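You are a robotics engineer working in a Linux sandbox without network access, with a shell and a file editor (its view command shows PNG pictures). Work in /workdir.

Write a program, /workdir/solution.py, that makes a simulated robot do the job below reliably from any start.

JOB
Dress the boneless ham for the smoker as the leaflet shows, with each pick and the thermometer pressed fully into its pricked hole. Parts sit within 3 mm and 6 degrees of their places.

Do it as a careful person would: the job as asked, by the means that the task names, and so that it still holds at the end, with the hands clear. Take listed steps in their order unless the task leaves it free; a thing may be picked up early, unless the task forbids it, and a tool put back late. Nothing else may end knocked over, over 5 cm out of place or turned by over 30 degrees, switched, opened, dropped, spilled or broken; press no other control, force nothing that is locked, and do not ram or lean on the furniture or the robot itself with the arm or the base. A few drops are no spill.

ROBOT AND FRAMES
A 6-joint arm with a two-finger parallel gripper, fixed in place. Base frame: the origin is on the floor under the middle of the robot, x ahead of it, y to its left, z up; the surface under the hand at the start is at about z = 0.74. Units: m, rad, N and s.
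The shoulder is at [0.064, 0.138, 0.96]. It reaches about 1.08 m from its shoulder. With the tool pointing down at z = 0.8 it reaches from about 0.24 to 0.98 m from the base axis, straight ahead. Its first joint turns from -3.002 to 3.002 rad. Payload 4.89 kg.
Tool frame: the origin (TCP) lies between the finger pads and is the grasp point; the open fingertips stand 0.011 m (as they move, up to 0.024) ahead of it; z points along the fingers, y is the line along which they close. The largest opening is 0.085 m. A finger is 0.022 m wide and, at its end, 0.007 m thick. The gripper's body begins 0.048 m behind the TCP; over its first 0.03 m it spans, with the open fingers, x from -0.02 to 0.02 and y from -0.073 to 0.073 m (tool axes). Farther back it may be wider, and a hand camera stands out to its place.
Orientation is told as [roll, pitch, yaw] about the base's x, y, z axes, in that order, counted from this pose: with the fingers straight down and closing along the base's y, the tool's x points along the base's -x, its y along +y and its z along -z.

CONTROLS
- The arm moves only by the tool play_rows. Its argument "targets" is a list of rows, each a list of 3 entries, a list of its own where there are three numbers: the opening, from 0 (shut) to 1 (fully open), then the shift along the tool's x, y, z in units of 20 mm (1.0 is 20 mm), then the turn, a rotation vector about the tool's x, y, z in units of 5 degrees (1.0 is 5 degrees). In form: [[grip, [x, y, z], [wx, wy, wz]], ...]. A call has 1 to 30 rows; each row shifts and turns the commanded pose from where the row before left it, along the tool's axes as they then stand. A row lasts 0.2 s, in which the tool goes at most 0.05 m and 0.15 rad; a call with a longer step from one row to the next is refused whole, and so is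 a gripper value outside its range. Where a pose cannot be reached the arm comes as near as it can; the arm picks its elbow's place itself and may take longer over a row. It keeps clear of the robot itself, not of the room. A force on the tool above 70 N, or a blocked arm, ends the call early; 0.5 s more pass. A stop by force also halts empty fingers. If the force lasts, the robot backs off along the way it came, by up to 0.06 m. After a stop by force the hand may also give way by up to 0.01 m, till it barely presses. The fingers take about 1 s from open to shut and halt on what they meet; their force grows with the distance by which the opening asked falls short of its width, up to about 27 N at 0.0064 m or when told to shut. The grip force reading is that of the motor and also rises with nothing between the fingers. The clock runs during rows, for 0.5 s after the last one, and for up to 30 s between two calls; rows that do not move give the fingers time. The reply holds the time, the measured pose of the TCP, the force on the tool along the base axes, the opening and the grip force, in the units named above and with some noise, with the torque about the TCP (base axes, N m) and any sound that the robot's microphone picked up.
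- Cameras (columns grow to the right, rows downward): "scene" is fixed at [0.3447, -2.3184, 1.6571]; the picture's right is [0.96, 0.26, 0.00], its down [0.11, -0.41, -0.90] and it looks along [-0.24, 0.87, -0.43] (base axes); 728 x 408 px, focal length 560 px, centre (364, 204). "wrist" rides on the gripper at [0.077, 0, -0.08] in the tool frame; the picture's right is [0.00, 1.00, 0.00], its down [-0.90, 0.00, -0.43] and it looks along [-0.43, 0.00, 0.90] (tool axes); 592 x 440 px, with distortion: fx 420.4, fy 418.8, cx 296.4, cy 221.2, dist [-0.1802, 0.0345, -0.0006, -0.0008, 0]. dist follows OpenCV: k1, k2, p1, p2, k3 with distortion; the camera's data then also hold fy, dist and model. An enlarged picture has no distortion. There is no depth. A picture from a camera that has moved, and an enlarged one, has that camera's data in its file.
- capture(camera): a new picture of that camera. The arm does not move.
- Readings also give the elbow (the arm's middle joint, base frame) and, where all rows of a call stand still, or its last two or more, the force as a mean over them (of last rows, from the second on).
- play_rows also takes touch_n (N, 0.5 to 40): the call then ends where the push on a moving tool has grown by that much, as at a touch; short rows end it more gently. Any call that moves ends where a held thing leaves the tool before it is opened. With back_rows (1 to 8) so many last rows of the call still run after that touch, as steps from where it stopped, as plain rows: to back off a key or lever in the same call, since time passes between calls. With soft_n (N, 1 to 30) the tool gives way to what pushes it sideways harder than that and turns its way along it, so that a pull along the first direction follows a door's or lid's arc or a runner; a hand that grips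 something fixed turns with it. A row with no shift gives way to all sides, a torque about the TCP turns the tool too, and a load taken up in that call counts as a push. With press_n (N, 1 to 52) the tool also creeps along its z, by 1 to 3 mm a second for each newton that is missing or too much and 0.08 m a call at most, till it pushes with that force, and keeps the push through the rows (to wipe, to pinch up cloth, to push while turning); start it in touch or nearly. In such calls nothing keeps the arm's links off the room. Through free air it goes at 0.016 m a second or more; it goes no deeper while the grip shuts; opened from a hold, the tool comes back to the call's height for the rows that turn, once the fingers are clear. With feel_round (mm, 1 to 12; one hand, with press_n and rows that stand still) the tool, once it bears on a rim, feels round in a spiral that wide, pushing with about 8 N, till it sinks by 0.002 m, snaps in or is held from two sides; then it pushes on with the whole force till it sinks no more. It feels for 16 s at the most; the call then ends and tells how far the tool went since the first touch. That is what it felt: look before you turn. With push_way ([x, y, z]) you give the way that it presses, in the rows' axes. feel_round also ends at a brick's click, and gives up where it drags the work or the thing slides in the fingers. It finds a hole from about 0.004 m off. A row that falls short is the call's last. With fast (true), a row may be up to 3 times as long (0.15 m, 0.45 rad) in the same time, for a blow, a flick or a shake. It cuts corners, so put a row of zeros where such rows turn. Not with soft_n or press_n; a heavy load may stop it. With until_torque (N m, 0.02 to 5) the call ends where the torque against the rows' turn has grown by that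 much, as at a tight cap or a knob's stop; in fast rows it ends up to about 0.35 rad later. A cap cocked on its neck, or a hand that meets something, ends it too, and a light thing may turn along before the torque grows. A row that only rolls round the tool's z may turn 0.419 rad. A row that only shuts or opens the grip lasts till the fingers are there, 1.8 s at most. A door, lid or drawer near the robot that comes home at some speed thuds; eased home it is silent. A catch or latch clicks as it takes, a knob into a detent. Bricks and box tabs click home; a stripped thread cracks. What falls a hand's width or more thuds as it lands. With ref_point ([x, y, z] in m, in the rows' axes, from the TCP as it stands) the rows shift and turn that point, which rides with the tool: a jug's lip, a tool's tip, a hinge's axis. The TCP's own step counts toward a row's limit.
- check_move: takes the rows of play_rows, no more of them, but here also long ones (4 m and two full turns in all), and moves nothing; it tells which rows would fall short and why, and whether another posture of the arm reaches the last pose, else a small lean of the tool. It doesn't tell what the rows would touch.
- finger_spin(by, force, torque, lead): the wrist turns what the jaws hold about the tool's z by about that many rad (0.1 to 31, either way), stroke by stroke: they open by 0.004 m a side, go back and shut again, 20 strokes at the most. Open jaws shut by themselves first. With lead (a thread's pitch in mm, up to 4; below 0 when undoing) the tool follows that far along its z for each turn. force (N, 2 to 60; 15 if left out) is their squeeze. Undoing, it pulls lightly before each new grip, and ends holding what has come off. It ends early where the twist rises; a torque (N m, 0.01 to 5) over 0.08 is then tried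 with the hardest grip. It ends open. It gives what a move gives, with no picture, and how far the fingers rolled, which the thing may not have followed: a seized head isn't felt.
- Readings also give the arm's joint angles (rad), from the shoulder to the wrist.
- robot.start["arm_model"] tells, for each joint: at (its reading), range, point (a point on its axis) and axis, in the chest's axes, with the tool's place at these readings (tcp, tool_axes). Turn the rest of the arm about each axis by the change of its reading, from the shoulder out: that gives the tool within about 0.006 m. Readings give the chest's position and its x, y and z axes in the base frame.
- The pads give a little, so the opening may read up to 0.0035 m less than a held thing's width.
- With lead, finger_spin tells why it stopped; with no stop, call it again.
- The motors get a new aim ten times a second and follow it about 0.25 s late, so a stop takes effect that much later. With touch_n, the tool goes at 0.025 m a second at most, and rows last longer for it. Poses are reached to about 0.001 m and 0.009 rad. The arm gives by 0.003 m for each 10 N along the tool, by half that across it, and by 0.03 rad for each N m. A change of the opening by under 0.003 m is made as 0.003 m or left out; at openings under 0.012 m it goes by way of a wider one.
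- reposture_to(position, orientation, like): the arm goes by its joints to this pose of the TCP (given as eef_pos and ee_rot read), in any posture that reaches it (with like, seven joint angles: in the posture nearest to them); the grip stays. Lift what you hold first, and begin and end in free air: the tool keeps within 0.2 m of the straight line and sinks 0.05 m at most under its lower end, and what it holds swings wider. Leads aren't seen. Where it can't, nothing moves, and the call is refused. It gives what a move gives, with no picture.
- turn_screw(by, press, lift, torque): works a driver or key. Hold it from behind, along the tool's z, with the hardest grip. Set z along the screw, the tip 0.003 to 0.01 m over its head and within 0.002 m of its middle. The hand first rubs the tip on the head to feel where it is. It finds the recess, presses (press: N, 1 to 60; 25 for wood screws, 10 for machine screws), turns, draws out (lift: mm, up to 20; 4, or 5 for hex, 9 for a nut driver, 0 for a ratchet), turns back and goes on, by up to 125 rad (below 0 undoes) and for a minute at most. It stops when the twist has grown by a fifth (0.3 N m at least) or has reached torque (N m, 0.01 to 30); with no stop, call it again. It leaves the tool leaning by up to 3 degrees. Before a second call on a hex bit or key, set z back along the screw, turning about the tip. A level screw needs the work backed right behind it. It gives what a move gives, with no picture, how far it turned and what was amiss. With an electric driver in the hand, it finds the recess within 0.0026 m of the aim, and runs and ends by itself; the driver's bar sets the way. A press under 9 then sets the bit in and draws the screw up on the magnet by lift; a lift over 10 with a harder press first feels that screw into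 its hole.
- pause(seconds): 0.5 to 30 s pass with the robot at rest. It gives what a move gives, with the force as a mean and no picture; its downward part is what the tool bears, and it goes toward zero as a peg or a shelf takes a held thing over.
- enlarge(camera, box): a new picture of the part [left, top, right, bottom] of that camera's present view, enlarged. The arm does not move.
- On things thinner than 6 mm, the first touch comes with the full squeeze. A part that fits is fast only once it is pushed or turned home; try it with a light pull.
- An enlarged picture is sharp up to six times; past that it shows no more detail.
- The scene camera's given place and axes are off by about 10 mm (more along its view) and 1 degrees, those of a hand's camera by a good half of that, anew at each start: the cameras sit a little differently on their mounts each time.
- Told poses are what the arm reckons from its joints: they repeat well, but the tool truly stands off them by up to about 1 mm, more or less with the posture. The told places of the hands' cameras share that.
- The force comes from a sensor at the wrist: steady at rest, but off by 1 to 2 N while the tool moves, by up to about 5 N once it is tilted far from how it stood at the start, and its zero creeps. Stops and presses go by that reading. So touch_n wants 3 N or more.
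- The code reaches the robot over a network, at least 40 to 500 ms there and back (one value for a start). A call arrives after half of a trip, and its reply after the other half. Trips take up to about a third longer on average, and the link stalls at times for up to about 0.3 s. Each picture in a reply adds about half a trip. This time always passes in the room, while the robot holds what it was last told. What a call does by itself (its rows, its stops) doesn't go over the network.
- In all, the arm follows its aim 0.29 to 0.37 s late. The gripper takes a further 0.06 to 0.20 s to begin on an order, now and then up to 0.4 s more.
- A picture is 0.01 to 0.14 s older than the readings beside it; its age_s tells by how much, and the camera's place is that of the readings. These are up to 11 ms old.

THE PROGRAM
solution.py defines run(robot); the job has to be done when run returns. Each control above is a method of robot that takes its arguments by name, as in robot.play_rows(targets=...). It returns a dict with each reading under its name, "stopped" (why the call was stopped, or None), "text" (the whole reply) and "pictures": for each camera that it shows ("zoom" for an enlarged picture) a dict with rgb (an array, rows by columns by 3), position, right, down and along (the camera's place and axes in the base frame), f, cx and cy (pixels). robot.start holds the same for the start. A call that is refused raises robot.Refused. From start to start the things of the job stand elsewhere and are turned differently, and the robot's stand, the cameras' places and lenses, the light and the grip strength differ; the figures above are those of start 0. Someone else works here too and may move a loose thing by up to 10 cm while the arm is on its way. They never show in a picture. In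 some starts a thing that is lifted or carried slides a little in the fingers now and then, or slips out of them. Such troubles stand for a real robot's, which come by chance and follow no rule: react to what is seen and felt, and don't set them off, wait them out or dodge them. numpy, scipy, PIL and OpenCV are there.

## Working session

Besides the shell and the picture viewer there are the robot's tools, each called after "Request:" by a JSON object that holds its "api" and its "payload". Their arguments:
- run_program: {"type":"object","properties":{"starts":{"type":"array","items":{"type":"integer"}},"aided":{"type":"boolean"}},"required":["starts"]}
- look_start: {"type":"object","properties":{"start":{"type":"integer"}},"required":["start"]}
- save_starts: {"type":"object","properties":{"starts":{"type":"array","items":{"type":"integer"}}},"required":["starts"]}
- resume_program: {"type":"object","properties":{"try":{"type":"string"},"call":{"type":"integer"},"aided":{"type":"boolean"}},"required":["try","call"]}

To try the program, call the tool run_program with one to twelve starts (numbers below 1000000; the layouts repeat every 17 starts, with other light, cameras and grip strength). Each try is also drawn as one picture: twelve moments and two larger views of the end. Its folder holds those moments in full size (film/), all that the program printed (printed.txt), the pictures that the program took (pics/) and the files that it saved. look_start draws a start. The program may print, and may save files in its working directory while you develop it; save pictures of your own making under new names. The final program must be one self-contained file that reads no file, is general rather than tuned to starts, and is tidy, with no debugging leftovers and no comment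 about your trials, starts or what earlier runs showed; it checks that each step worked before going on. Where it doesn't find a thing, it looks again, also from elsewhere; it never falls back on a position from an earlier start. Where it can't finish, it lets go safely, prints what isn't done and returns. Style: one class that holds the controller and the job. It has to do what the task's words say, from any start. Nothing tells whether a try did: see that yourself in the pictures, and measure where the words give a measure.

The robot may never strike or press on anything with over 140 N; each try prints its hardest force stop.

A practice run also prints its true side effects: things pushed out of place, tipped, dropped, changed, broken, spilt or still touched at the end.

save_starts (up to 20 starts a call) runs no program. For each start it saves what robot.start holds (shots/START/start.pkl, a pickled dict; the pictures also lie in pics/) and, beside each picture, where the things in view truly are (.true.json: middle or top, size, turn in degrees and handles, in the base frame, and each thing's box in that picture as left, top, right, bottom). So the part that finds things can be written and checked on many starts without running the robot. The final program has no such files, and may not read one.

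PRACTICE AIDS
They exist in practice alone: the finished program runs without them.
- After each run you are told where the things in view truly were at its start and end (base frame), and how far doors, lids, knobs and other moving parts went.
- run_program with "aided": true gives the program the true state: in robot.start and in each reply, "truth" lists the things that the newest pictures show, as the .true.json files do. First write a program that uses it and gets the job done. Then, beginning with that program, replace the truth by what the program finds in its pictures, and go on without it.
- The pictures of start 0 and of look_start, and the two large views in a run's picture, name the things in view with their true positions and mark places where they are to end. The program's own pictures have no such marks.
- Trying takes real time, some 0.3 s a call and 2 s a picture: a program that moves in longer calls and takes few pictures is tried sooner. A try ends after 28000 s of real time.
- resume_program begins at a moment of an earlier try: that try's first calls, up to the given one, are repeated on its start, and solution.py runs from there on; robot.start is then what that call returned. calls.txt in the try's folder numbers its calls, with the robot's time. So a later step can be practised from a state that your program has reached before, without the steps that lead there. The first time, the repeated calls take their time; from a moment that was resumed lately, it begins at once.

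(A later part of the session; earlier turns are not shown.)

View /workdir/tmp/m_wrist0.png

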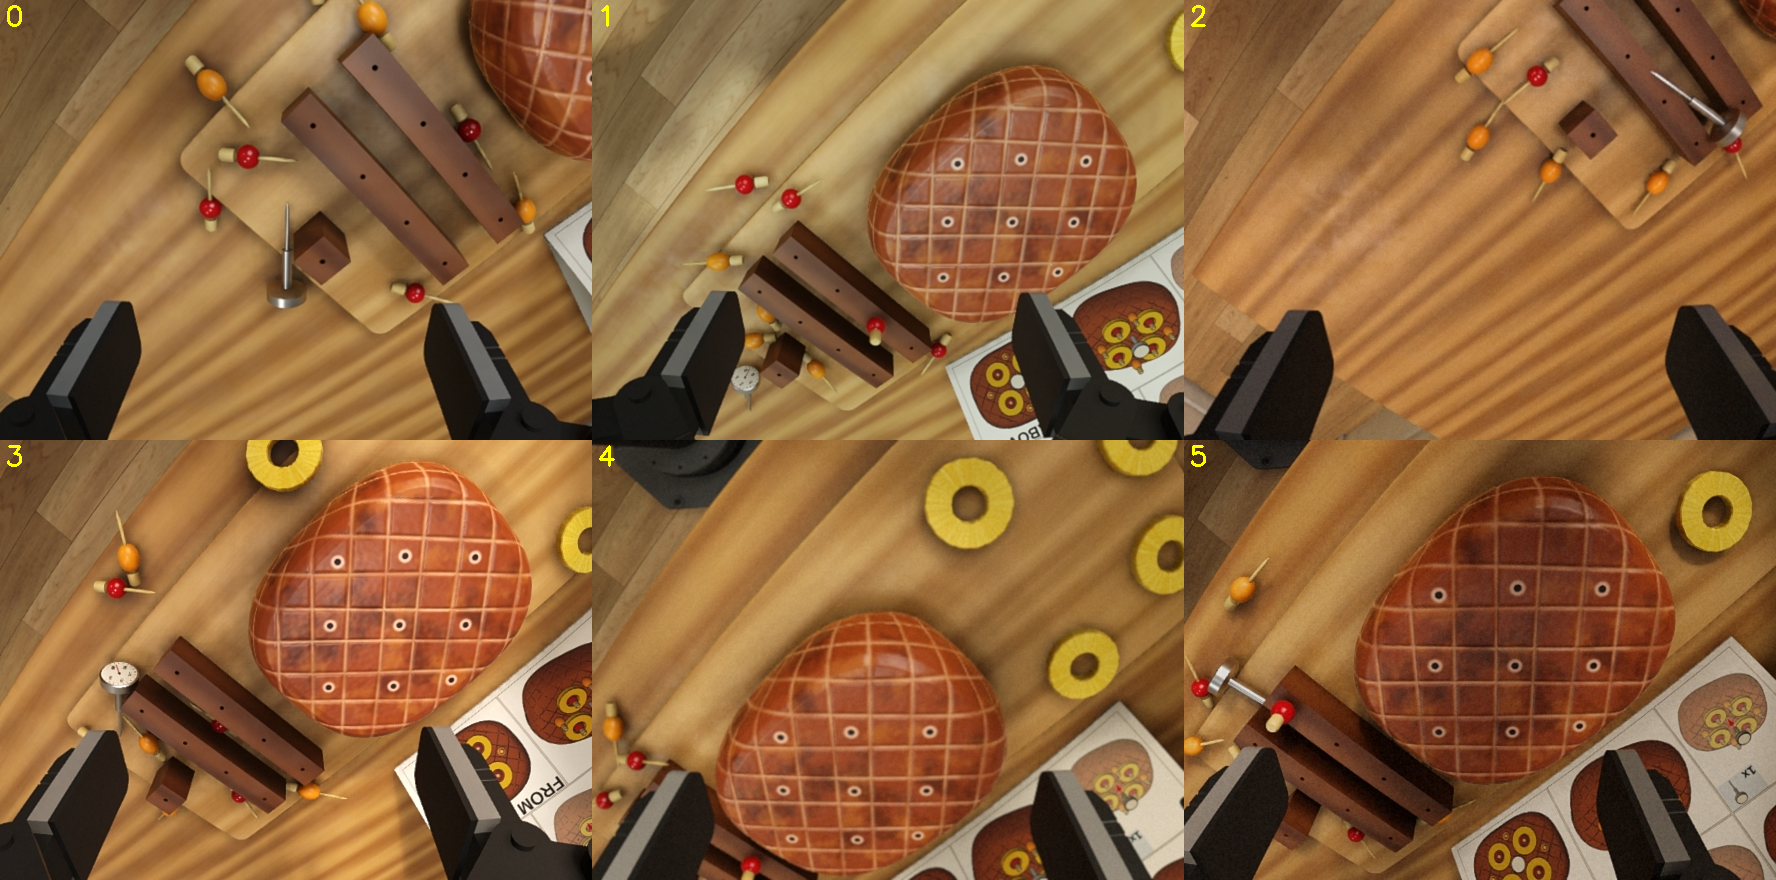

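View /workdir/tmp/m_scene0.png

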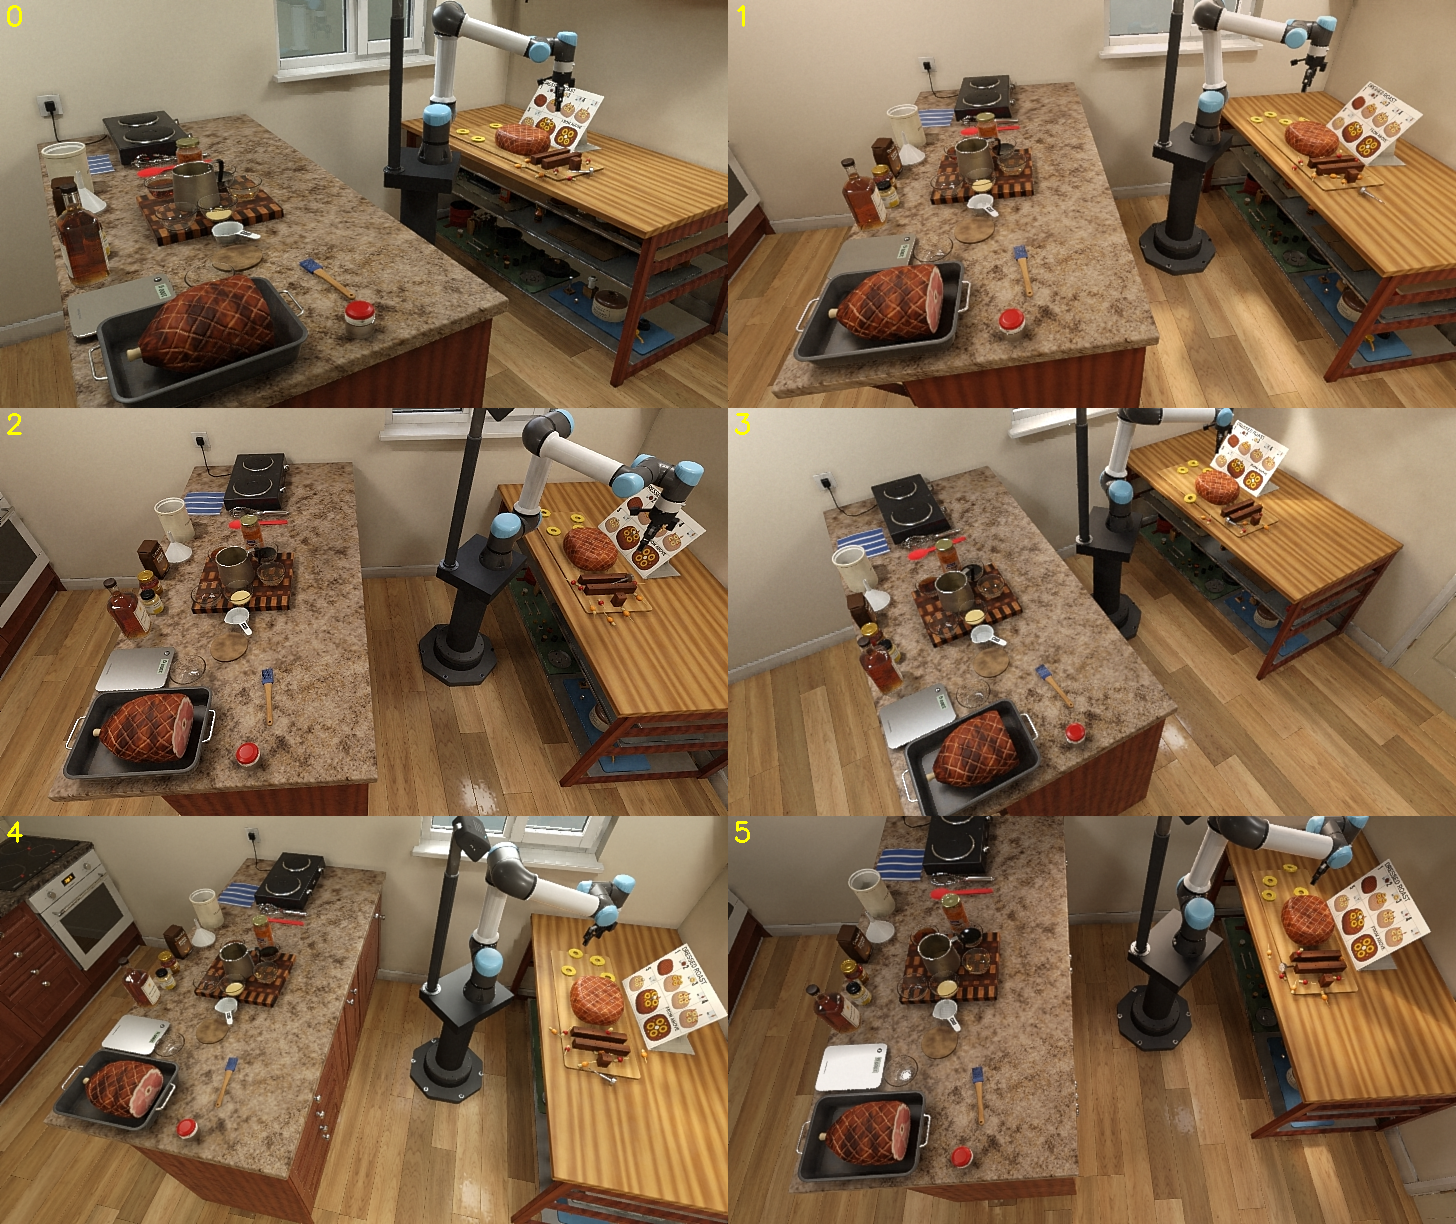

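```bash
cd /workdir; cat > base.py <<'E'
import numpy as np, cv2, time, pickle
from scipy.spatial.transform import Rotation as Rot
R0=np.diag([-1.,1.,-1.])
def rot(v): return Rot.from_rotvec(v).as_matrix()
def Rz(a): return rot([0,0,a])
def Ry(a): return rot([0,a,0])
def Rx(a): return rot([a,0,0])
class B:
    def __init__(s,robot):
        s.r=robot; s.take(robot.start); s.grip=1.0; s.cp=s.p.copy(); s.cR=s.R.copy()
    def take(s,o):
        s.o=o
        if 'eef_pos' in o:
            s.p=np.array(o['eef_pos']); s.R=Rot.from_euler('xyz',o['ee_rot']).as_matrix()@R0
        return o
    def go(s,p,R,v=0.04,w=0.14,**kw):
        p=np.array(p,float)
        rv=Rot.from_matrix(s.R.T@R).as_rotvec()
        n=max(1,int(np.ceil(max(np.linalg.norm(p-s.p)/v,np.linalg.norm(rv)/w))))
        rows=[];Rc=s.R.copy();d=(p-s.p)/n
        for i in range(n):
            rows.append([s.grip,list(Rc.T@d/0.02),list(rv/n/np.radians(5))]); Rc=Rc@rot(rv/n)
        for i in range(0,n,30):
            s.take(s.r.play_rows(targets=rows[i:i+30],**kw))
        print('go err',np.round((s.p-p)*1000,1),np.round(Rot.from_matrix(s.R@R.T).as_rotvec(),3),s.o['stopped'],list(s.o['pictures']))
        return s.o
E
cat base.py > solution.py; cat >> solution.py <<'E'
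def run(robot):
    b=B(robot)
    T=robot.start['truth']
    print(type(T))
    ham=np.array([0.429,0.394,0.797])
    Y=Rz(np.radians(45))
    b.go(ham+Y@np.array([0.0,0,0.32]),Y@Ry(np.radians(-25))@R0)
    print(b.o['text'])
    o=robot.capture(camera='wrist'); print(o['text']); print(o.keys())
    o=robot.enlarge(camera='wrist',box=[100,50,500,350]); print(o['text']); print({k:(v if k!='rgb' else v.shape) for k,v in o['pictures']['zoom'].items()})
    b.go(ham+Y@np.array([-0.05,0,0.25]),Y@Ry(np.radians(25))@R0)
    o=robot.capture(camera='wrist')
    b.go(np.array([0.58,0.18,0.95]),Y@Ry(np.radians(25))@R0)
    o=robot.capture(camera='wrist')
    o=robot.enlarge(camera='wrist',box=[148,110,444,330]); print({k:(v if k!='rgb' else v.shape) for k,v in o['pictures']['zoom'].items()})
    print(o['truth'])
    o=robot.enlarge(camera='scene',box=[440,80,640,200])
E
```

```text
(no output)
```

Request:
{"api": "run_program", "payload": {"starts": [0], "aided": true}}

```text
start 0: the program ran to its end; ended at 11 s after 9 calls; force stops 0; side effects: none; picture: runs/003_start0/film.png
truly, at the start (base frame, m): pineapple ring middle [0.292, 0.712, 0.758], turned -76.0 degrees; pineapple ring middle [0.216, 0.457, 0.758], turned 38.0 degrees; pineapple ring middle [0.129, 0.563, 0.758], turned -64.0 degrees; cherry pick middle [0.623, 0.045, 0.753], turned 93.0 degrees; cherry pick middle [0.557, 0.285, 0.764], turned -53.0 degrees; cherry pick middle [0.578, 0.093, 0.764], turned -2.0 degrees; cherry pick middle [0.726, 0.263, 0.764], turned -12.0 degrees; kumquat pick middle [0.41, 0.138, 0.75], turned 97.0 degrees; kumquat pick middle [0.523, 0.06, 0.752], turned -48.0 degrees; kumquat pick middle [0.452, 0.18, 0.762], turned 125.0 degrees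; kumquat pick middle [0.618, 0.348, 0.764], turned 115.0 degrees; meat thermometer middle [0.678, 0.118, 0.758], turned 179.0 degrees; carving board middle [0.422, 0.387, 0.773], turned -45.0 degrees; boneless ham middle [0.429, 0.394, 0.797], turned -45.0 degrees
truly, at the end (base frame, m): pineapple ring middle [0.292, 0.712, 0.758], turned -76.0 degrees; pineapple ring middle [0.216, 0.457, 0.758], turned 38.0 degrees; pineapple ring middle [0.129, 0.563, 0.758], turned -64.0 degrees; cherry pick middle [0.623, 0.045, 0.753], turned 93.0 degrees; cherry pick middle [0.557, 0.285, 0.764], turned -53.0 degrees; cherry pick middle [0.578, 0.093, 0.764], turned -2.0 degrees; cherry pick middle [0.726, 0.263, 0.764], turned -12.0 degrees; kumquat pick middle [0.41, 0.138, 0.75], turned 97.0 degrees; kumquat pick middle [0.523, 0.06, 0.752], turned -48.0 degrees; kumquat pick middle [0.452, 0.18, 0.762], turned 125.0 degrees; kumquat pick middle [0.618, 0.348, 0.764], turned 115.0 degrees; meat thermometer middle [0.678, 0.118, 0.758], turned 179.0 degrees; carving board middle [0.422, 0.387, 0.773], turned -45.0 degrees; boneless ham middle [0.429, 0.394, 0.797], turned -45.0 degrees; cork coaster middle [0.628, 0.228, 0.565], turned -45.0 degrees; fuel can middle [0.8, 0.072, 0.582], turned -45.0 degrees
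56,  0.7086,  0.0017]), 'down': array([0.7086, 0.7056, 0.009 ]), 'along': array([ 0.0052,  0.0076, -1.    ]), 'f': 810.5, 'cx': 296.4, 'cy': 224.2, 'age_s': 0.111, 'rgb': (444, 592, 3)}
[{'name': 'pineapple ring', 'centre': [0.292, 0.712, 0.758], 'size': [0.068, 0.07, 0.012], 'yaw': -76.0, 'tilt': 0, 'foot_top_z': [0.752, 0.764]}, {'name': 'pineapple ring', 'centre': [0.216, 0.457, 0.758], 'size': [0.068, 0.07, 0.012], 'yaw': 38.0, 'tilt': 0, 'foot_top_z': [0.752, 0.764]}, {'name': 'pineapple ring', 'centre': [0.129, 0.563, 0.758], 'size': [0.068, 0.07, 0.012], 'yaw': -64.0, 'tilt': 0, 'foot_top_z': [0.752, 0.764]}, {'name': 'cherry pick', 'centre': [0.623, 0.045, 0.753], 'size': [0.022, 0.021, 0.072], 'yaw': 93.0, 'tilt': 102, 'foot_top_z': [0.731, 0.775]}, {'name': 'cherry pick', 'centre': [0.557, 0.285, 0.764], 'size': [0.022, 0.021, 0.072], 'yaw': -53.0, 'tilt': 101, 'foot_top_z': [0.747, 0.782]}, {'name': 'cherry pick', 'centre': [0.578, 0.093, 0.764], 'size': [0.022, 0.021, 0.072], 'yaw': -2.0, 'tilt': 101, 'foot_top_z': [0.747, 0.782]}, {'name': 'cherry pick', 'centre': [0.726, 0.263, 0.764], 'size': [0.022, 0.021, 0.072], 'yaw': -12.0, 'tilt': 101, 'foot_top_z': [0.747, 0.782]}, {'name': 'kumquat pick', 'centre': [0.41, 0.138, 0.75], 'size': [0.022, 0.021, 0.08], 'yaw': 97.0, 'tilt': 92, 'foot_top_z': [0.737, 0.764]}, {'name': 'kumquat pick', 'centre': [0.523, 0.06, 0.752], 'size': [0.022, 0.021, 0.08], 'yaw': -48.0, 'tilt': 99, 'foot_top_z': [0.735, 0.769]}, {'name': 'kumquat pick', 'centre': [0.452, 0.18, 0.762], 'size': [0.022, 0.021, 0.08], 'yaw': 125.0, 'tilt': 93, 'foot_top_z': [0.747, 0.778]}, {'name': 'kumquat pick', 'centre': [0.618, 0.348, 0.764], 'size': [0.022, 0.021, 0.08], 'yaw': 115.0, 'tilt': 99, 'foot_top_z': [0.743, 0.785]}, {'name': 'meat thermometer',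 'centre': [0.678, 0.118, 0.758], 'size': [0.042, 0.042, 0.106], 'yaw': 179.0, 'tilt': 85, 'foot_top_z': [0.732, 0.783]}, {'name': 'carving board', 'centre': [0.422, 0.387, 0.773], 'size': [0.76, 0.3, 0.066], 'yaw': -45.0, 'tilt': 0, 'foot_top_z': [0.74, 0.806]}, {'name': 'boneless ham', 'centre': [0.429, 0.394, 0.797], 'size': [0.262, 0.213, 0.09], 'yaw': -45.0, 'tilt': 0, 'foot_top_z': [0.752, 0.842]}, {'name': 'cork coaster', 'centre': [0.628, 0.228, 0.565], 'size': [0.084, 0.084, 0.006], 'yaw': -45.0, 'tilt': 0, 'foot_top_z': [0.562, 0.568]}, {'name': 'fuel can', 'centre': [0.8, 0.072, 0.582], 'size': [0.056, 0.056, 0.04], 'yaw': -45.0, 'tilt': 0, 'foot_top_z': [0.562, 0.602]}]
```

```bash
cd /workdir/runs/003_start0; ls . pics film; cat calls.txt | cut -c1-200; cut -c1-600 printed.txt | head -70
```

```text
.:
calls.txt
film
film.png
pics
printed.txt
solution.py

film:
00_0s.png
01_0s.png
02_0s.png
03_6s.png
04_6s.png
05_6s.png
06_6s.png
07_6s.png
08_6s.png
09_11s.png
10_11s.png
11_11s.png

pics:
000_scene.json
000_scene.png
000_wrist.json
000_wrist.png
002_wrist.json
002_wrist.png
003_zoom.json
003_zoom.png
006_wrist.json
006_wrist.png
008_wrist.json
008_wrist.png
009_zoom.json
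009_zoom.png
010_zoom.json
010_zoom.png
1 2.4 s play_rows
2 2.8 s capture
3 3.4 s enlarge
4 6.0 s play_rows
5 6.4 s capture
6 9.2 s play_rows
7 9.5 s capture
8 10.1 s enlarge
9 10.7 s enlarge
<class 'list'>
go err [-0.1  0.5  0.5] [ 0.     0.002 -0.003] None []
time_s: 2.4
eef_pos: [0.4289, 0.3945, 1.1175]
ee_rot: [0.002, -0.435, 0.782]
ft_force: [-0.2, 0.2, -0.1]
wrist_torque: [-0.04, -0.05, -0.04]
grip_width: 0.0851
finger_force: 0.0
joint angles: [0.515, -0.134, 0.0, 1.923, 2.211, 1.457, -0.244]
elbow: [0.0071, -0.022, 1.3811]
joints allow a turn about the tool's z of: [3.316, -2.793]
chest position: [-0.0003, 0.0002, 0.9601]
chest axes: [[1.0, 0.0001, 0.0], [-0.0001, 1.0, 0.0], [0.0, 0.0, 1.0]]
taken
dict_keys(['stopped', 'text', 'taken', 'truth', 'pictures'])
1.37 times; it has an f, cx and cy of its own
{'position': array([0.3573, 0.3215, 1.1572]), 'right': array([-0.7053,  0.7089,  0.0039]), 'down': array([0.4533, 0.4469, 0.7712]), 'along': array([ 0.545 ,  0.5458, -0.6366]), 'f': 575.2, 'cx': 289.5, 'cy': 254.7, 'age_s': 0.119, 'rgb': (444, 592, 3)}
go err [ 0.7 -0.9 -0.1] [ 0.    -0.004 -0.   ] None []
go err [ 0.   0.4 -0.6] [ 0.002  0.002 -0.001] None []
{'position': array([0.5558, 0.1553, 1.0542]), 'right': array([-0.7056,  0.7086,  0.0017]), 'down': array([0.7086, 0.7056, 0.009 ]), 'along': array([ 0.0052,  0.0076, -1.    ]), 'f': 810.5, 'cx': 296.4, 'cy': 224.2, 'age_s': 0.111, 'rgb': (444, 592, 3)}
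[{'name': 'pineapple ring', 'centre': [0.292, 0.712, 0.758], 'size': [0.068, 0.07, 0.012], 'yaw': -76.0, 'tilt': 0, 'foot_top_z': [0.752, 0.764]}, {'name': 'pineapple ring', 'centre': [0.216, 0.457, 0.758], 'size': [0.068, 0.07, 0.012], 'yaw': 38.0, 'tilt': 0, 'foot_top_z': [0.752, 0.764]}, {'name': 'pineapple ring', 'centre': [0.129, 0.563, 0.758], 'size': [0.068, 0.07, 0.012], 'yaw': -64.0, 'tilt': 0, 'foot_top_z': [0.752, 0.764]}, {'name': 'cherry pick', 'centre': [0.623, 0.045, 0.753], 'size': [0.022, 0.021, 0.072], 'yaw': 93.0, 'tilt': 102, 'foot_top_z': [0.731, 0.775]}, {'name': 'cherry 
```

View /workdir/runs/003_start0/pics/003_zoom.png

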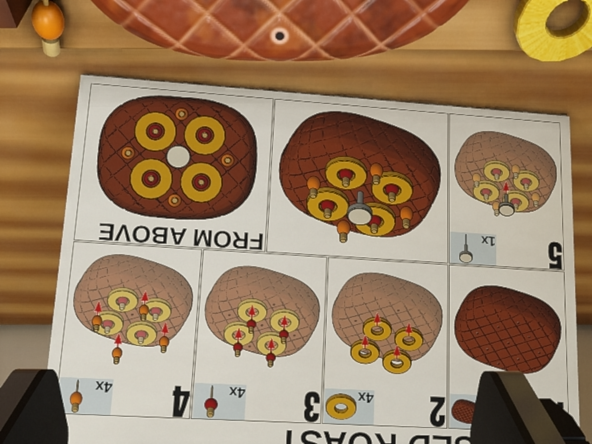

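View /workdir/runs/003_start0/pics/006_wrist.png

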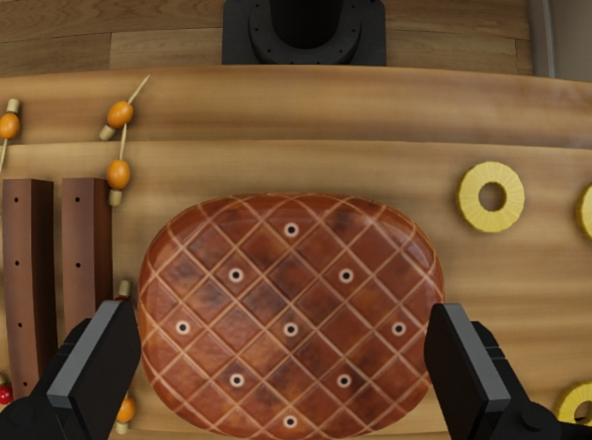

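View /workdir/runs/003_start0/pics/008_wrist.png

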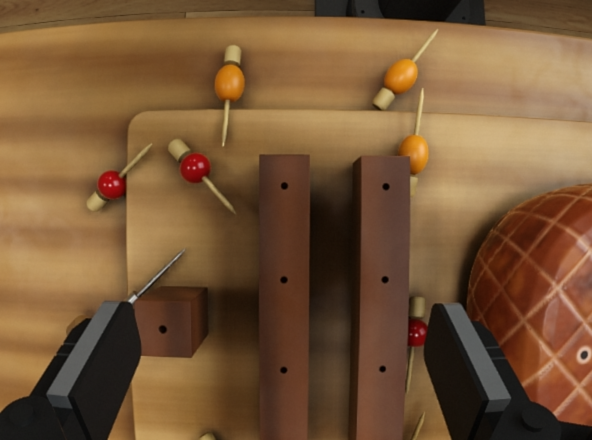

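View /workdir/runs/003_start0/film.png

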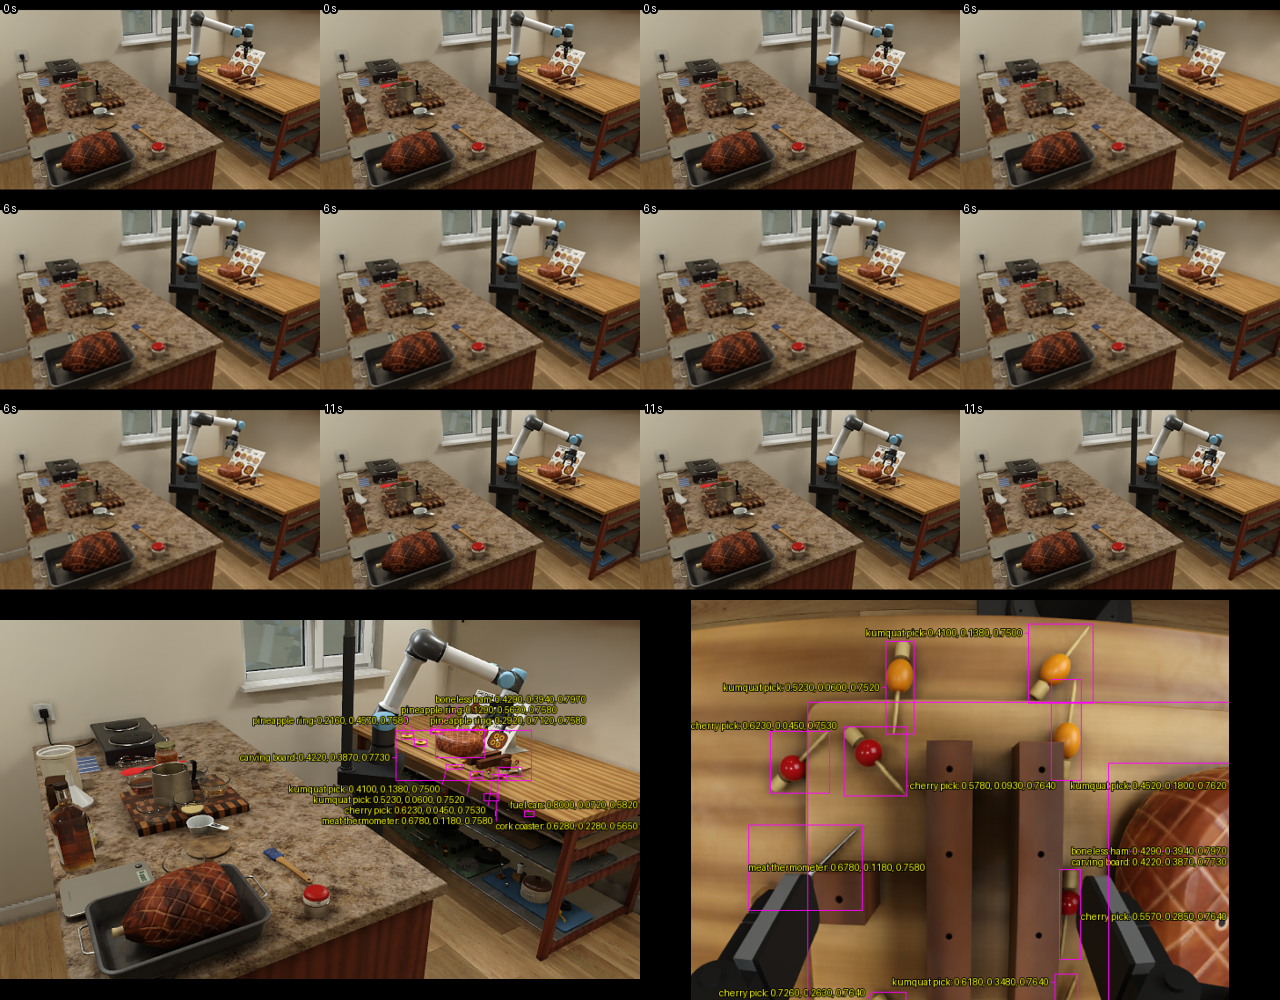

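```bash
cd /workdir; sed -i "/print('go err'/d" base.py; cat >> base.py <<'E'
    def look(s,cam,yaw,pitch=25.4,roll=0):
        R=Rz(np.radians(yaw))@Ry(np.radians(pitch))@Rx(np.radians(roll))@R0
        s.go(np.array(cam)-R@np.array([0.077,0,-0.08]),R)
        return s.shot()
    def shot(s,box=None):
        s.take(s.r.pause(seconds=0.5))
        o=s.r.capture(camera='wrist') if box is None else s.r.enlarge(camera='wrist',box=box)
        pic=list(o['pictures'].values())[0]
        if not hasattr(s,'log'): s.log=[]
        s.log.append(dict(pic=pic,p=s.p.copy(),R=s.R.copy(),truth=o.get('truth'),q=s.o.get('joint angles'),w=s.o.get('grip_width')))
        return o
    def save(s): pickle.dump(s.log,open('log.pkl','wb'))
E
cat base.py > solution.py; cat >> solution.py <<'E'
def run(robot):
    b=B(robot)
    o=b.look([0.42,0.40,1.25],45)
    ham=np.array([t['centre'] for t in o['truth'] if t['name']=='boneless ham'][0]); ham[2]=0
    Y=Rz(np.radians(-45))
    P=lambda u,v,z: ham+Y@np.array([u,v,z])
    b.look(P(0,0.02,1.08),45)
    b.look(P(0,-0.02,1.08),135,10)
    b.look(P(0,-0.02,1.08),-45,10)
    b.look(P(0.0,-0.06,1.17),45,-20)
    b.look(P(-0.27,0.05,1.2),45)
    b.look(P(0.13,0.04,1.15),45)
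    b.look(P(0.225,-0.08,1.07),45)
    b.look(P(0.225,0.12,1.07),45)
    b.look(P(0.37,0.04,1.15),45)
    b.save()
E
```

```text
(no output)
```

Request:
{"api": "run_program", "payload": {"starts": [0,2,3,7], "aided": true}}

```text
start 0: the program ran to its end; ended at 49 s after 30 calls; force stops 0; side effects: none; picture: runs/004_start0/film.png
truly, at the start (base frame, m): pineapple ring middle [0.292, 0.712, 0.758], turned -76.0 degrees; pineapple ring middle [0.216, 0.457, 0.758], turned 38.0 degrees; pineapple ring middle [0.129, 0.563, 0.758], turned -64.0 degrees; cherry pick middle [0.623, 0.045, 0.753], turned 93.0 degrees; cherry pick middle [0.557, 0.285, 0.764], turned -53.0 degrees; cherry pick middle [0.578, 0.093, 0.764], turned -2.0 degrees; cherry pick middle [0.726, 0.263, 0.764], turned -12.0 degrees; kumquat pick middle [0.41, 0.138, 0.75], turned 97.0 degrees; kumquat pick middle [0.523, 0.06, 0.752], turned -48.0 degrees; kumquat pick middle [0.452, 0.18, 0.762], turned 125.0 degrees; kumquat pick middle [0.618, 0.348, 0.764], turned 115.0 degrees; meat thermometer middle [0.678, 0.118, 0.758], turned 179.0 degrees; carving board middle [0.422, 0.387, 0.773], turned -45.0 degrees; boneless ham middle [0.429, 0.394, 0.797], turned -45.0 degrees
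truly, at the end (base frame, m): pineapple ring middle [0.292, 0.712, 0.758], turned -76.0 degrees; pineapple ring middle [0.216, 0.457, 0.758], turned 38.0 degrees; pineapple ring middle [0.129, 0.563, 0.758], turned -64.0 degrees; cherry pick middle [0.623, 0.045, 0.753], turned 93.0 degrees; cherry pick middle [0.557, 0.285, 0.764], turned -53.0 degrees; cherry pick middle [0.578, 0.093, 0.764], turned -2.0 degrees; cherry pick middle [0.726, 0.263, 0.764], turned -12.0 degrees; kumquat pick middle [0.41, 0.138, 0.75], turned 97.0 degrees; kumquat pick middle [0.523, 0.06, 0.752], turned -48.0 degrees; kumquat pick middle [0.452, 0.18, 0.762], turned 125.0 degrees; kumquat pick middle [0.618, 0.348, 0.764], turned 115.0 degrees; meat thermometer middle [0.678, 0.118, 0.758], turned 179.0 degrees; carving board middle [0.422, 0.387, 0.773], turned -45.0 degrees

start 2: the program ran to its end; ended at 51 s after 30 calls; force stops 0; side effects: none; picture: runs/004_start2/film.png
truly, at the start (base frame, m): pineapple ring middle [0.202, 0.665, 0.758], turned -9.0 degrees; pineapple ring middle [0.153, 0.467, 0.758], turned 11.0 degrees; pineapple ring middle [0.041, 0.591, 0.758], turned 9.0 degrees; cherry pick middle [0.544, 0.092, 0.764], turned -142.0 degrees; cherry pick middle [0.437, 0.123, 0.764], turned -155.0 degrees; cherry pick middle [0.383, 0.144, 0.764], turned 103.0 degrees; cherry pick middle [0.614, 0.333, 0.764], turned -59.0 degrees; kumquat pick middle [0.596, 0.044, 0.751], turned 54.0 degrees; kumquat pick middle [0.651, 0.116, 0.751], turned -128.0 degrees; kumquat pick middle [0.516, 0.049, 0.762], turned 39.0 degrees; kumquat pick middle [0.662, 0.238, 0.762], turned -123.0 degrees; meat thermometer middle [0.554, 0.251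, 0.799], turned -32.0 degrees
truly, at the end (base frame, m): pineapple ring middle [0.202, 0.665, 0.758], turned -9.0 degrees; pineapple ring middle [0.153, 0.467, 0.758], turned 11.0 degrees; pineapple ring middle [0.041, 0.591, 0.758], turned 9.0 degrees; cherry pick middle [0.544, 0.092, 0.764], turned -142.0 degrees; cherry pick middle [0.437, 0.123, 0.764], turned -155.0 degrees; cherry pick middle [0.383, 0.144, 0.764], turned 103.0 degrees; cherry pick middle [0.614, 0.333, 0.764], turned -59.0 degrees; kumquat pick middle [0.596, 0.044, 0.751], turned 54.0 degrees; kumquat pick middle [0.651, 0.116, 0.751], turned -128.0 degrees; kumquat pick middle [0.516, 0.049, 0.762], turned 39.0 degrees; kumquat pick middle [0.662, 0.238, 0.762], turned -123.0 degrees; meat thermometer middle [0.554, 0.251, 0.799], turned -32.0 degrees; carving board middle [0.351, 0.387, 0.773], turned -45.0 degrees

start 3: the program ran to its end; ended at 37 s after 30 calls; force stops 0; side effects: none; picture: runs/004_start3/film.png
truly, at the start (base frame, m): pineapple ring middle [0.47, 0.724, 0.758], turned 50.0 degrees; pineapple ring middle [0.368, 0.798, 0.758], turned -139.0 degrees; pineapple ring middle [0.313, 0.699, 0.758], turned -95.0 degrees; pineapple ring middle [0.396, 0.405, 0.756], turned -23.0 degrees; cherry pick middle [0.677, 0.318, 0.764], turned 132.0 degrees; cherry pick middle [0.523, 0.235, 0.752], turned -5.0 degrees; cherry pick middle [0.717, 0.173, 0.764], turned -33.0 degrees; cherry pick middle [0.804, 0.343, 0.764], turned -58.0 degrees; kumquat pick middle [0.481, 0.243, 0.752], turned -80.0 degrees; kumquat pick middle [0.705, 0.229, 0.764], turned 109.0 degrees; kumquat pick middle [0.838, 0.232, 0.751], turned -130.0 degrees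; kumquat pick middle [0.792, 0.437, 0.764], turned -16.0 degrees; meat thermometer middle [0.661, 0.207, 0.763], turned 28.0 degrees; boneless ham middle [0.535, 0.5, 0.797], turned -45.0 degrees; carving board middle [0.528, 0.493, 0.773], turned -45.0 degrees
truly, at the end (base frame, m): pineapple ring middle [0.313, 0.699, 0.758], turned -95.0 degrees; pineapple ring middle [0.396, 0.405, 0.756], turned -23.0 degrees; cherry pick middle [0.677, 0.318, 0.764], turned 132.0 degrees; cherry pick middle [0.717, 0.173, 0.764], turned -33.0 degrees; cherry pick middle [0.804, 0.343, 0.764], turned -58.0 degrees; kumquat pick middle [0.705, 0.229, 0.764], turned 109.0 degrees; kumquat pick middle [0.838, 0.232, 0.751], turned -130.0 degrees; kumquat pick middle [0.792, 0.437, 0.764], turned -16.0 degrees; meat thermometer middle [0.661, 0.207, 0.763], turned 28.0 degrees; boneless ham middle [0.535, 0.5, 0.797], turned -45.0 degrees; carving board middle [0.528, 0.493, 0.773], turned -45.0 degrees; ham garnish leaflet middle [0.692, 0.757, 0.873], turned -45.0 degrees

start 7: the program ran to its end; ended at 44 s after 30 calls; force stops 0; side effects: none; picture: runs/004_start7/film.png
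truly, at the start (base frame, m): pineapple ring middle [0.452, 0.634, 0.758], turned 25.0 degrees; pineapple ring middle [0.25, 0.485, 0.757], turned -60.0 degrees; pineapple ring middle [0.344, 0.528, 0.758], turned -45.0 degrees; pineapple ring middle [0.333, 0.672, 0.758], turned 78.0 degrees; cherry pick middle [0.704, 0.163, 0.764], turned -177.0 degrees; cherry pick middle [0.721, 0.079, 0.764], turned 155.0 degrees; cherry pick middle [0.597, 0.172, 0.764], turned 47.0 degrees; kumquat pick middle [0.522, 0.212, 0.76], turned -19.0 degrees; kumquat pick middle [0.627, 0.07, 0.752], turned -156.0 degrees; kumquat pick middle [0.781, 0.366, 0.764], turned -146.0 degrees; meat thermometer middle [0.815, 0.168, 0.758], turned 84.0 degrees
truly, at the end (base frame, m): pineapple ring middle [0.25, 0.485, 0.757], turned -60.0 degrees; pineapple ring middle [0.344, 0.528, 0.758], turned -45.0 degrees; cherry pick middle [0.704, 0.163, 0.764], turned -177.0 degrees; cherry pick middle [0.721, 0.079, 0.764], turned 155.0 degrees; cherry pick middle [0.597, 0.172, 0.764], turned 47.0 degrees; cherry pick middle [0.789, 0.237, 0.764], turned -87.0 degrees; kumquat pick middle [0.522, 0.212, 0.76], turned -19.0 degrees; kumquat pick middle [0.643, 0.225, 0.762], turned -40.0 degrees; kumquat pick middle [0.627, 0.07, 0.752], turned -156.0 degrees; kumquat pick middle [0.781, 0.366, 0.764], turned -146.0 degrees; meat thermometer middle [0.815, 0.168, 0.758], turned 84.0 degrees; boneless ham middle [0.535, 0.429, 0.797], turned -45.0 degrees; carving board middle [0.528, 0.422, 0.773], turned -45.0 degrees; ham garnish leaflet middle [0.694, 0.681, 0.873], turned -41.0 degrees
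```

```bash
cd /workdir; cat > m.py <<'E'
import sys, pickle, numpy as np, cv2
from PIL import Image
def mont(ims,cols,out,scale=1.0,labels=None):
    h=max(i.shape[0] for i in ims); w=max(i.shape[1] for i in ims)
    L=[]
    for k,i in enumerate(ims):
        z=np.zeros((h,w,3),np.uint8); z[:i.shape[0],:i.shape[1]]=i
        cv2.putText(z,str(labels[k] if labels else k),(4,20),0,0.6,(0,255,255),2); L.append(z)
    while len(L)%cols: L.append(L[0]*0)
    M=np.vstack([np.hstack(L[i:i+cols]) for i in range(0,len(L),cols)])
    if scale!=1: M=cv2.resize(M,None,fx=scale,fy=scale,interpolation=cv2.INTER_AREA if scale<1 else cv2.INTER_CUBIC)
    Image.fromarray(M).save(out)
E
ls runs/004_start3; python3 -c "
from m import *
L=pickle.load(open('runs/004_start3/log.pkl','rb'))
L2=pickle.load(open('runs/004_start2/log.pkl','rb'))
L7=pickle.load(open('runs/004_start7/log.pkl','rb'))
mont([L[i]['pic']['rgb'] for i in [0,5,7,8]]+[L2[8]['pic']['rgb'],L7[7]['pic']['rgb']],3,'tmp/a.png')
"
```

```text
calls.txt
film
film.png
log.pkl
pics
printed.txt
solution.py
```

View /workdir/tmp/a.png

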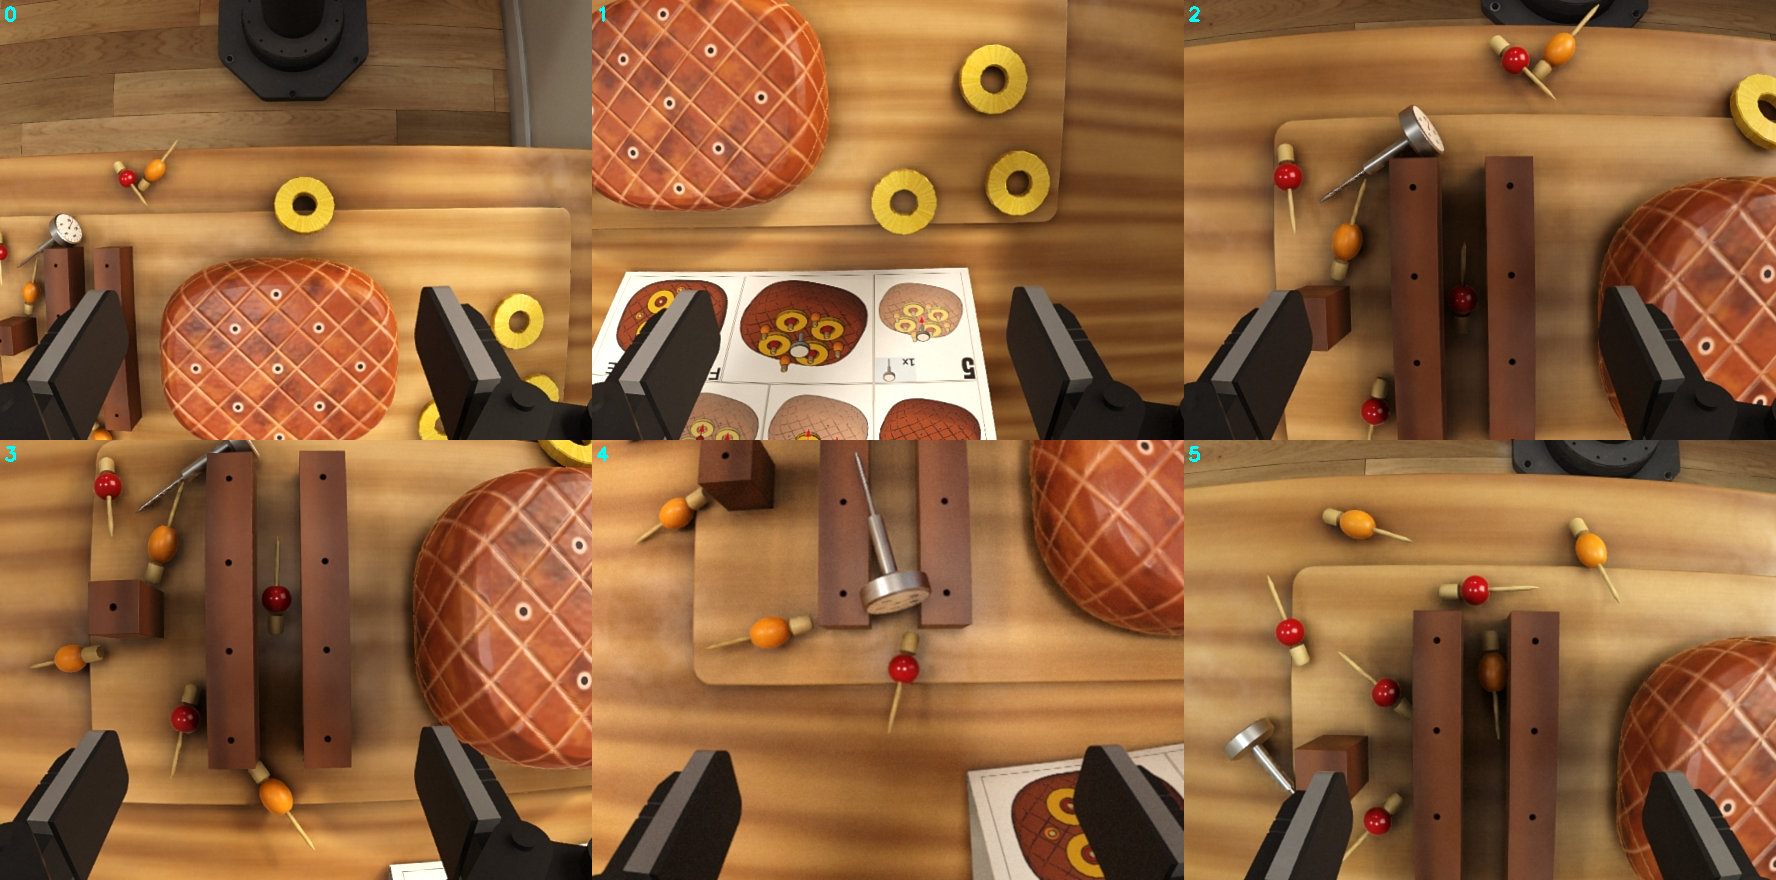

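```bash
cd /workdir; cat > cal.py <<'E'
import pickle, numpy as np, cv2, sys
from scipy.optimize import least_squares
from base import *
def marks(rgb):
    im=rgb.astype(np.float32); b=im[...,2]; r=im[...,0]
    out=[]
    g=cv2.GaussianBlur(im[...,0],(0,0),1.0)
    best=np.zeros(b.shape,np.float32)
    for rad in [2.5,3.2,4,5,6.5,8]:
        ang=np.arange(12)*np.pi/6
        bs=cv2.GaussianBlur(b,(0,0),rad*0.15); 
        def ring(img,rr):
            return np.array([cv2.warpAffine(img,np.float32([[1,0,rr*np.cos(a)],[0,1,rr*np.sin(a)]]),img.shape[::-1],borderMode=cv2.BORDER_REPLICATE) for a in ang])
        lo=ring(bs,rad).min(0); out_=np.median(ring(bs,rad*2),0)
        sc=np.minimum(lo-bs,lo-out_)
        best=np.maximum(best,sc)
    mx=cv2.dilate(best,np.ones((11,11)))
    ys,xs=np.nonzero((best==mx)&(best>20))
    for x,y in zip(xs,ys):
        if x<10 or y<10 or x>b.shape[1]-11 or y>b.shape[0]-11: continue
        w=im[y-8:y+9,x-8:x+9,0]; lo=w[6:11,6:11].min(); hi=np.median(w)
        m=(w<lo+0.8*(hi-lo)).astype(np.uint8); n,lab=cv2.connectedComponents(m,connectivity=4)
        m=cv2.dilate((lab==lab[8,8]).astype(np.uint8),np.ones((1,1)))*np.clip(lo+0.8*(hi-lo)-w,0,None)
        if m.sum()==0: continue
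        yy,xx=np.mgrid[-8:9,-8:9]
        out.append([x+(m*xx).sum()/m.sum(),y+(m*yy).sum()/m.sum(),best[y,x]])
    return np.array(out).reshape(-1,3)
def camof(e,x=np.zeros(6)):
    pic=e['pic']; Rc=np.array([pic['right'],pic['down'],pic['along']]).T
    return pic['position']+Rc@x[:3], Rc@rot(x[3:6])
def proj(e,P,x=np.zeros(6),fs=1,off=0):
    pic=e['pic']; c,Rc=camof(e,x); q=(np.atleast_2d(P)-c)@Rc; u=q[:,0]/q[:,2]; v=q[:,1]/q[:,2]
    if 'dist' in pic:
        k1,k2,p1,p2,k3=pic['dist']; r2=u*u+v*v; d=1+k1*r2+k2*r2*r2
        u,v=u*d+2*p1*u*v+p2*(r2+2*u*u),v*d+p1*(r2+2*v*v)+2*p2*u*v
    return np.c_[pic['f']*fs*u+pic['cx']+off,pic.get('fy',pic['f'])*fs*v+pic['cy']+off]
def ray(e,px,x=np.zeros(6),off=0):
    pic=e['pic']; c,Rc=camof(e,x)
    K=np.array([[pic['f'],0,pic['cx']+off],[0,pic.get('fy',pic['f']),pic['cy']+off],[0,0,1]])
    u=cv2.undistortPointsIter(np.array(px,float).reshape(-1,1,2),K,np.array(pic.get('dist',np.zeros(5))),None,None,(3,30,1e-9)).reshape(-1,2)
    return c,np.c_[u,np.ones(len(u))]@Rc.T
def onz(e,px,z,x=np.zeros(6),off=0):
    c,d=ray(e,px,x,off); return c+d*((z-c[2])/d[:,2])[:,None]
def calib(L,freef=False):
    ham=np.array([t['centre'] for t in L[0]['truth'] if t['name']=='boneless ham'][0]); ham[2]=0
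    Y=Rz(np.radians(-45))
    G=np.array([[0,0],[.038,.038],[.038,-.038],[-.038,.038],[-.038,-.038],[.076,0],[-.076,0],[0,.07],[0,-.07]])
    P0=ham+np.c_[G,np.full(9,0.842)]@Y.T
    obs=[]
    for i,e in enumerate(L):
        if 'm' not in e: e['m']=marks(e['pic']['rgb'])
        m=e['m']
        if not len(m): continue
        W=onz(e,m[:,:2],0.842)
        for j in range(9):
            d=np.linalg.norm(W-P0[j],axis=1)
            if d.min()<0.018: obs.append((i,j,m[d.argmin(),:2]))
    def res(x):
        P=x[7:].reshape(9,3)
        return np.r_[np.concatenate([proj(L[i],P[j],x[:6],1+x[6],-0.5)[0]-u for i,j,u in obs]),x[:3]/0.006*0.2,x[3:6]/0.01*0.2,x[6]*(1 if freef else 1e4)]
    s=least_squares(res,np.r_[np.zeros(7),P0.ravel()],loss='soft_l1',f_scale=0.5,x_scale=0.001)
    return s,obs,(s.x[7:].reshape(9,3)-ham)@Y,ham
if __name__=='__main__':
  np.set_printoptions(precision=2,suppress=True,linewidth=150)
  for st in [0,2,3,7]:
    L=pickle.load(open(f'runs/004_start{st}/log.pkl','rb'))
    for ff in [False,True]:
        s,obs,P,ham=calib(L,ff)
        print(st,len(obs),'rms',np.sqrt(np.mean(s.fun[:-7]**2)).round(2),'x',s.x[:7]*1000); 
        if not ff: print((P*1000).T)
    e=L[1]; pic=e['pic']; print(e['R'].T@(pic['position']-e['p'])*1000, pic['f'],pic['cx'],pic['cy'],pic['dist'])
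E
python3 cal.py
```

```text
0 50 rms 0.15 x [ 3.25 -0.69 -4.21 -4.08  7.08 -6.65  0.  ]
[[  0.63  42.12  42.15 -40.88 -40.81  83.6  -82.26   0.56   0.66]
 [  1.17  42.65 -40.32  42.65 -40.35   1.29   1.13  77.13 -74.79]
 [842.47 842.64 842.66 842.33 842.5  842.74 842.44 842.18 842.72]]
0 50 rms 0.15 x [ 3.25 -0.69 -4.24 -4.07  7.09 -6.65  0.1 ]
[ 75.96  -0.39 -80.33] 420.4 296.4 221.2 [-0.18  0.03 -0.   -0.    0.  ]
2 39 rms 0.07 x [-4.5   1.91 15.52 -0.72 -5.1  11.27  0.  ]
[[  0.97  42.4   42.4  -40.48 -40.46  83.87 -81.84   0.93   0.96]
 [ -1.93  39.46 -43.4   39.49 -43.49  -1.96  -2.    73.85 -78.25]
 [842.71 842.49 842.55 842.   842.06 842.42 842.06 842.4  841.47]]
2 39 rms 0.07 x [-4.51  1.96 15.18 -0.58 -5.05 11.29  1.21]
[ 78.41  -0.98 -79.16] 420.4 296.4 221.2 [-0.18  0.03 -0.   -0.    0.  ]
3 52 rms 0.09 x [ 8.04  4.58 -2.15  4.98  3.32 16.07  0.  ]
[[  0.93  42.52  42.49 -40.57 -40.59  84.01 -82.08   0.95   0.91]
 [  1.57  43.05 -40.01  43.1  -39.98   1.57   1.6   77.61 -74.54]
 [841.41 841.4  841.35 841.28 841.38 841.41 841.39 841.41 841.3 ]]
3 52 rms 0.09 x [ 8.06  4.58 -2.36  4.95  3.22 16.07  0.6 ]
[ 75.94  -1.14 -80.56] 420.4 296.4 221.2 [-0.18  0.03 -0.   -0.    0.  ]
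7 56 rms 0.16 x [-6.13 -8.84  0.23 -8.02  3.85 -3.35  0.  ]
[[ -0.6   40.89  40.97 -42.1  -42.02  82.4  -83.5   -0.66  -0.51]
 [ -1.11  40.38 -42.59  40.31 -42.68  -0.95  -1.19  74.83 -77.12]
 [842.57 842.57 842.64 842.67 842.72 842.99 842.83 842.59 842.59]]
7 56 rms 0.16 x [-6.12 -8.85  0.01 -8.06  3.8  -3.35  0.68]
[ 78.07  -0.25 -79.43] 420.4 296.4 221.2 [-0.18  0.03 -0.   -0.    0.  ]
```

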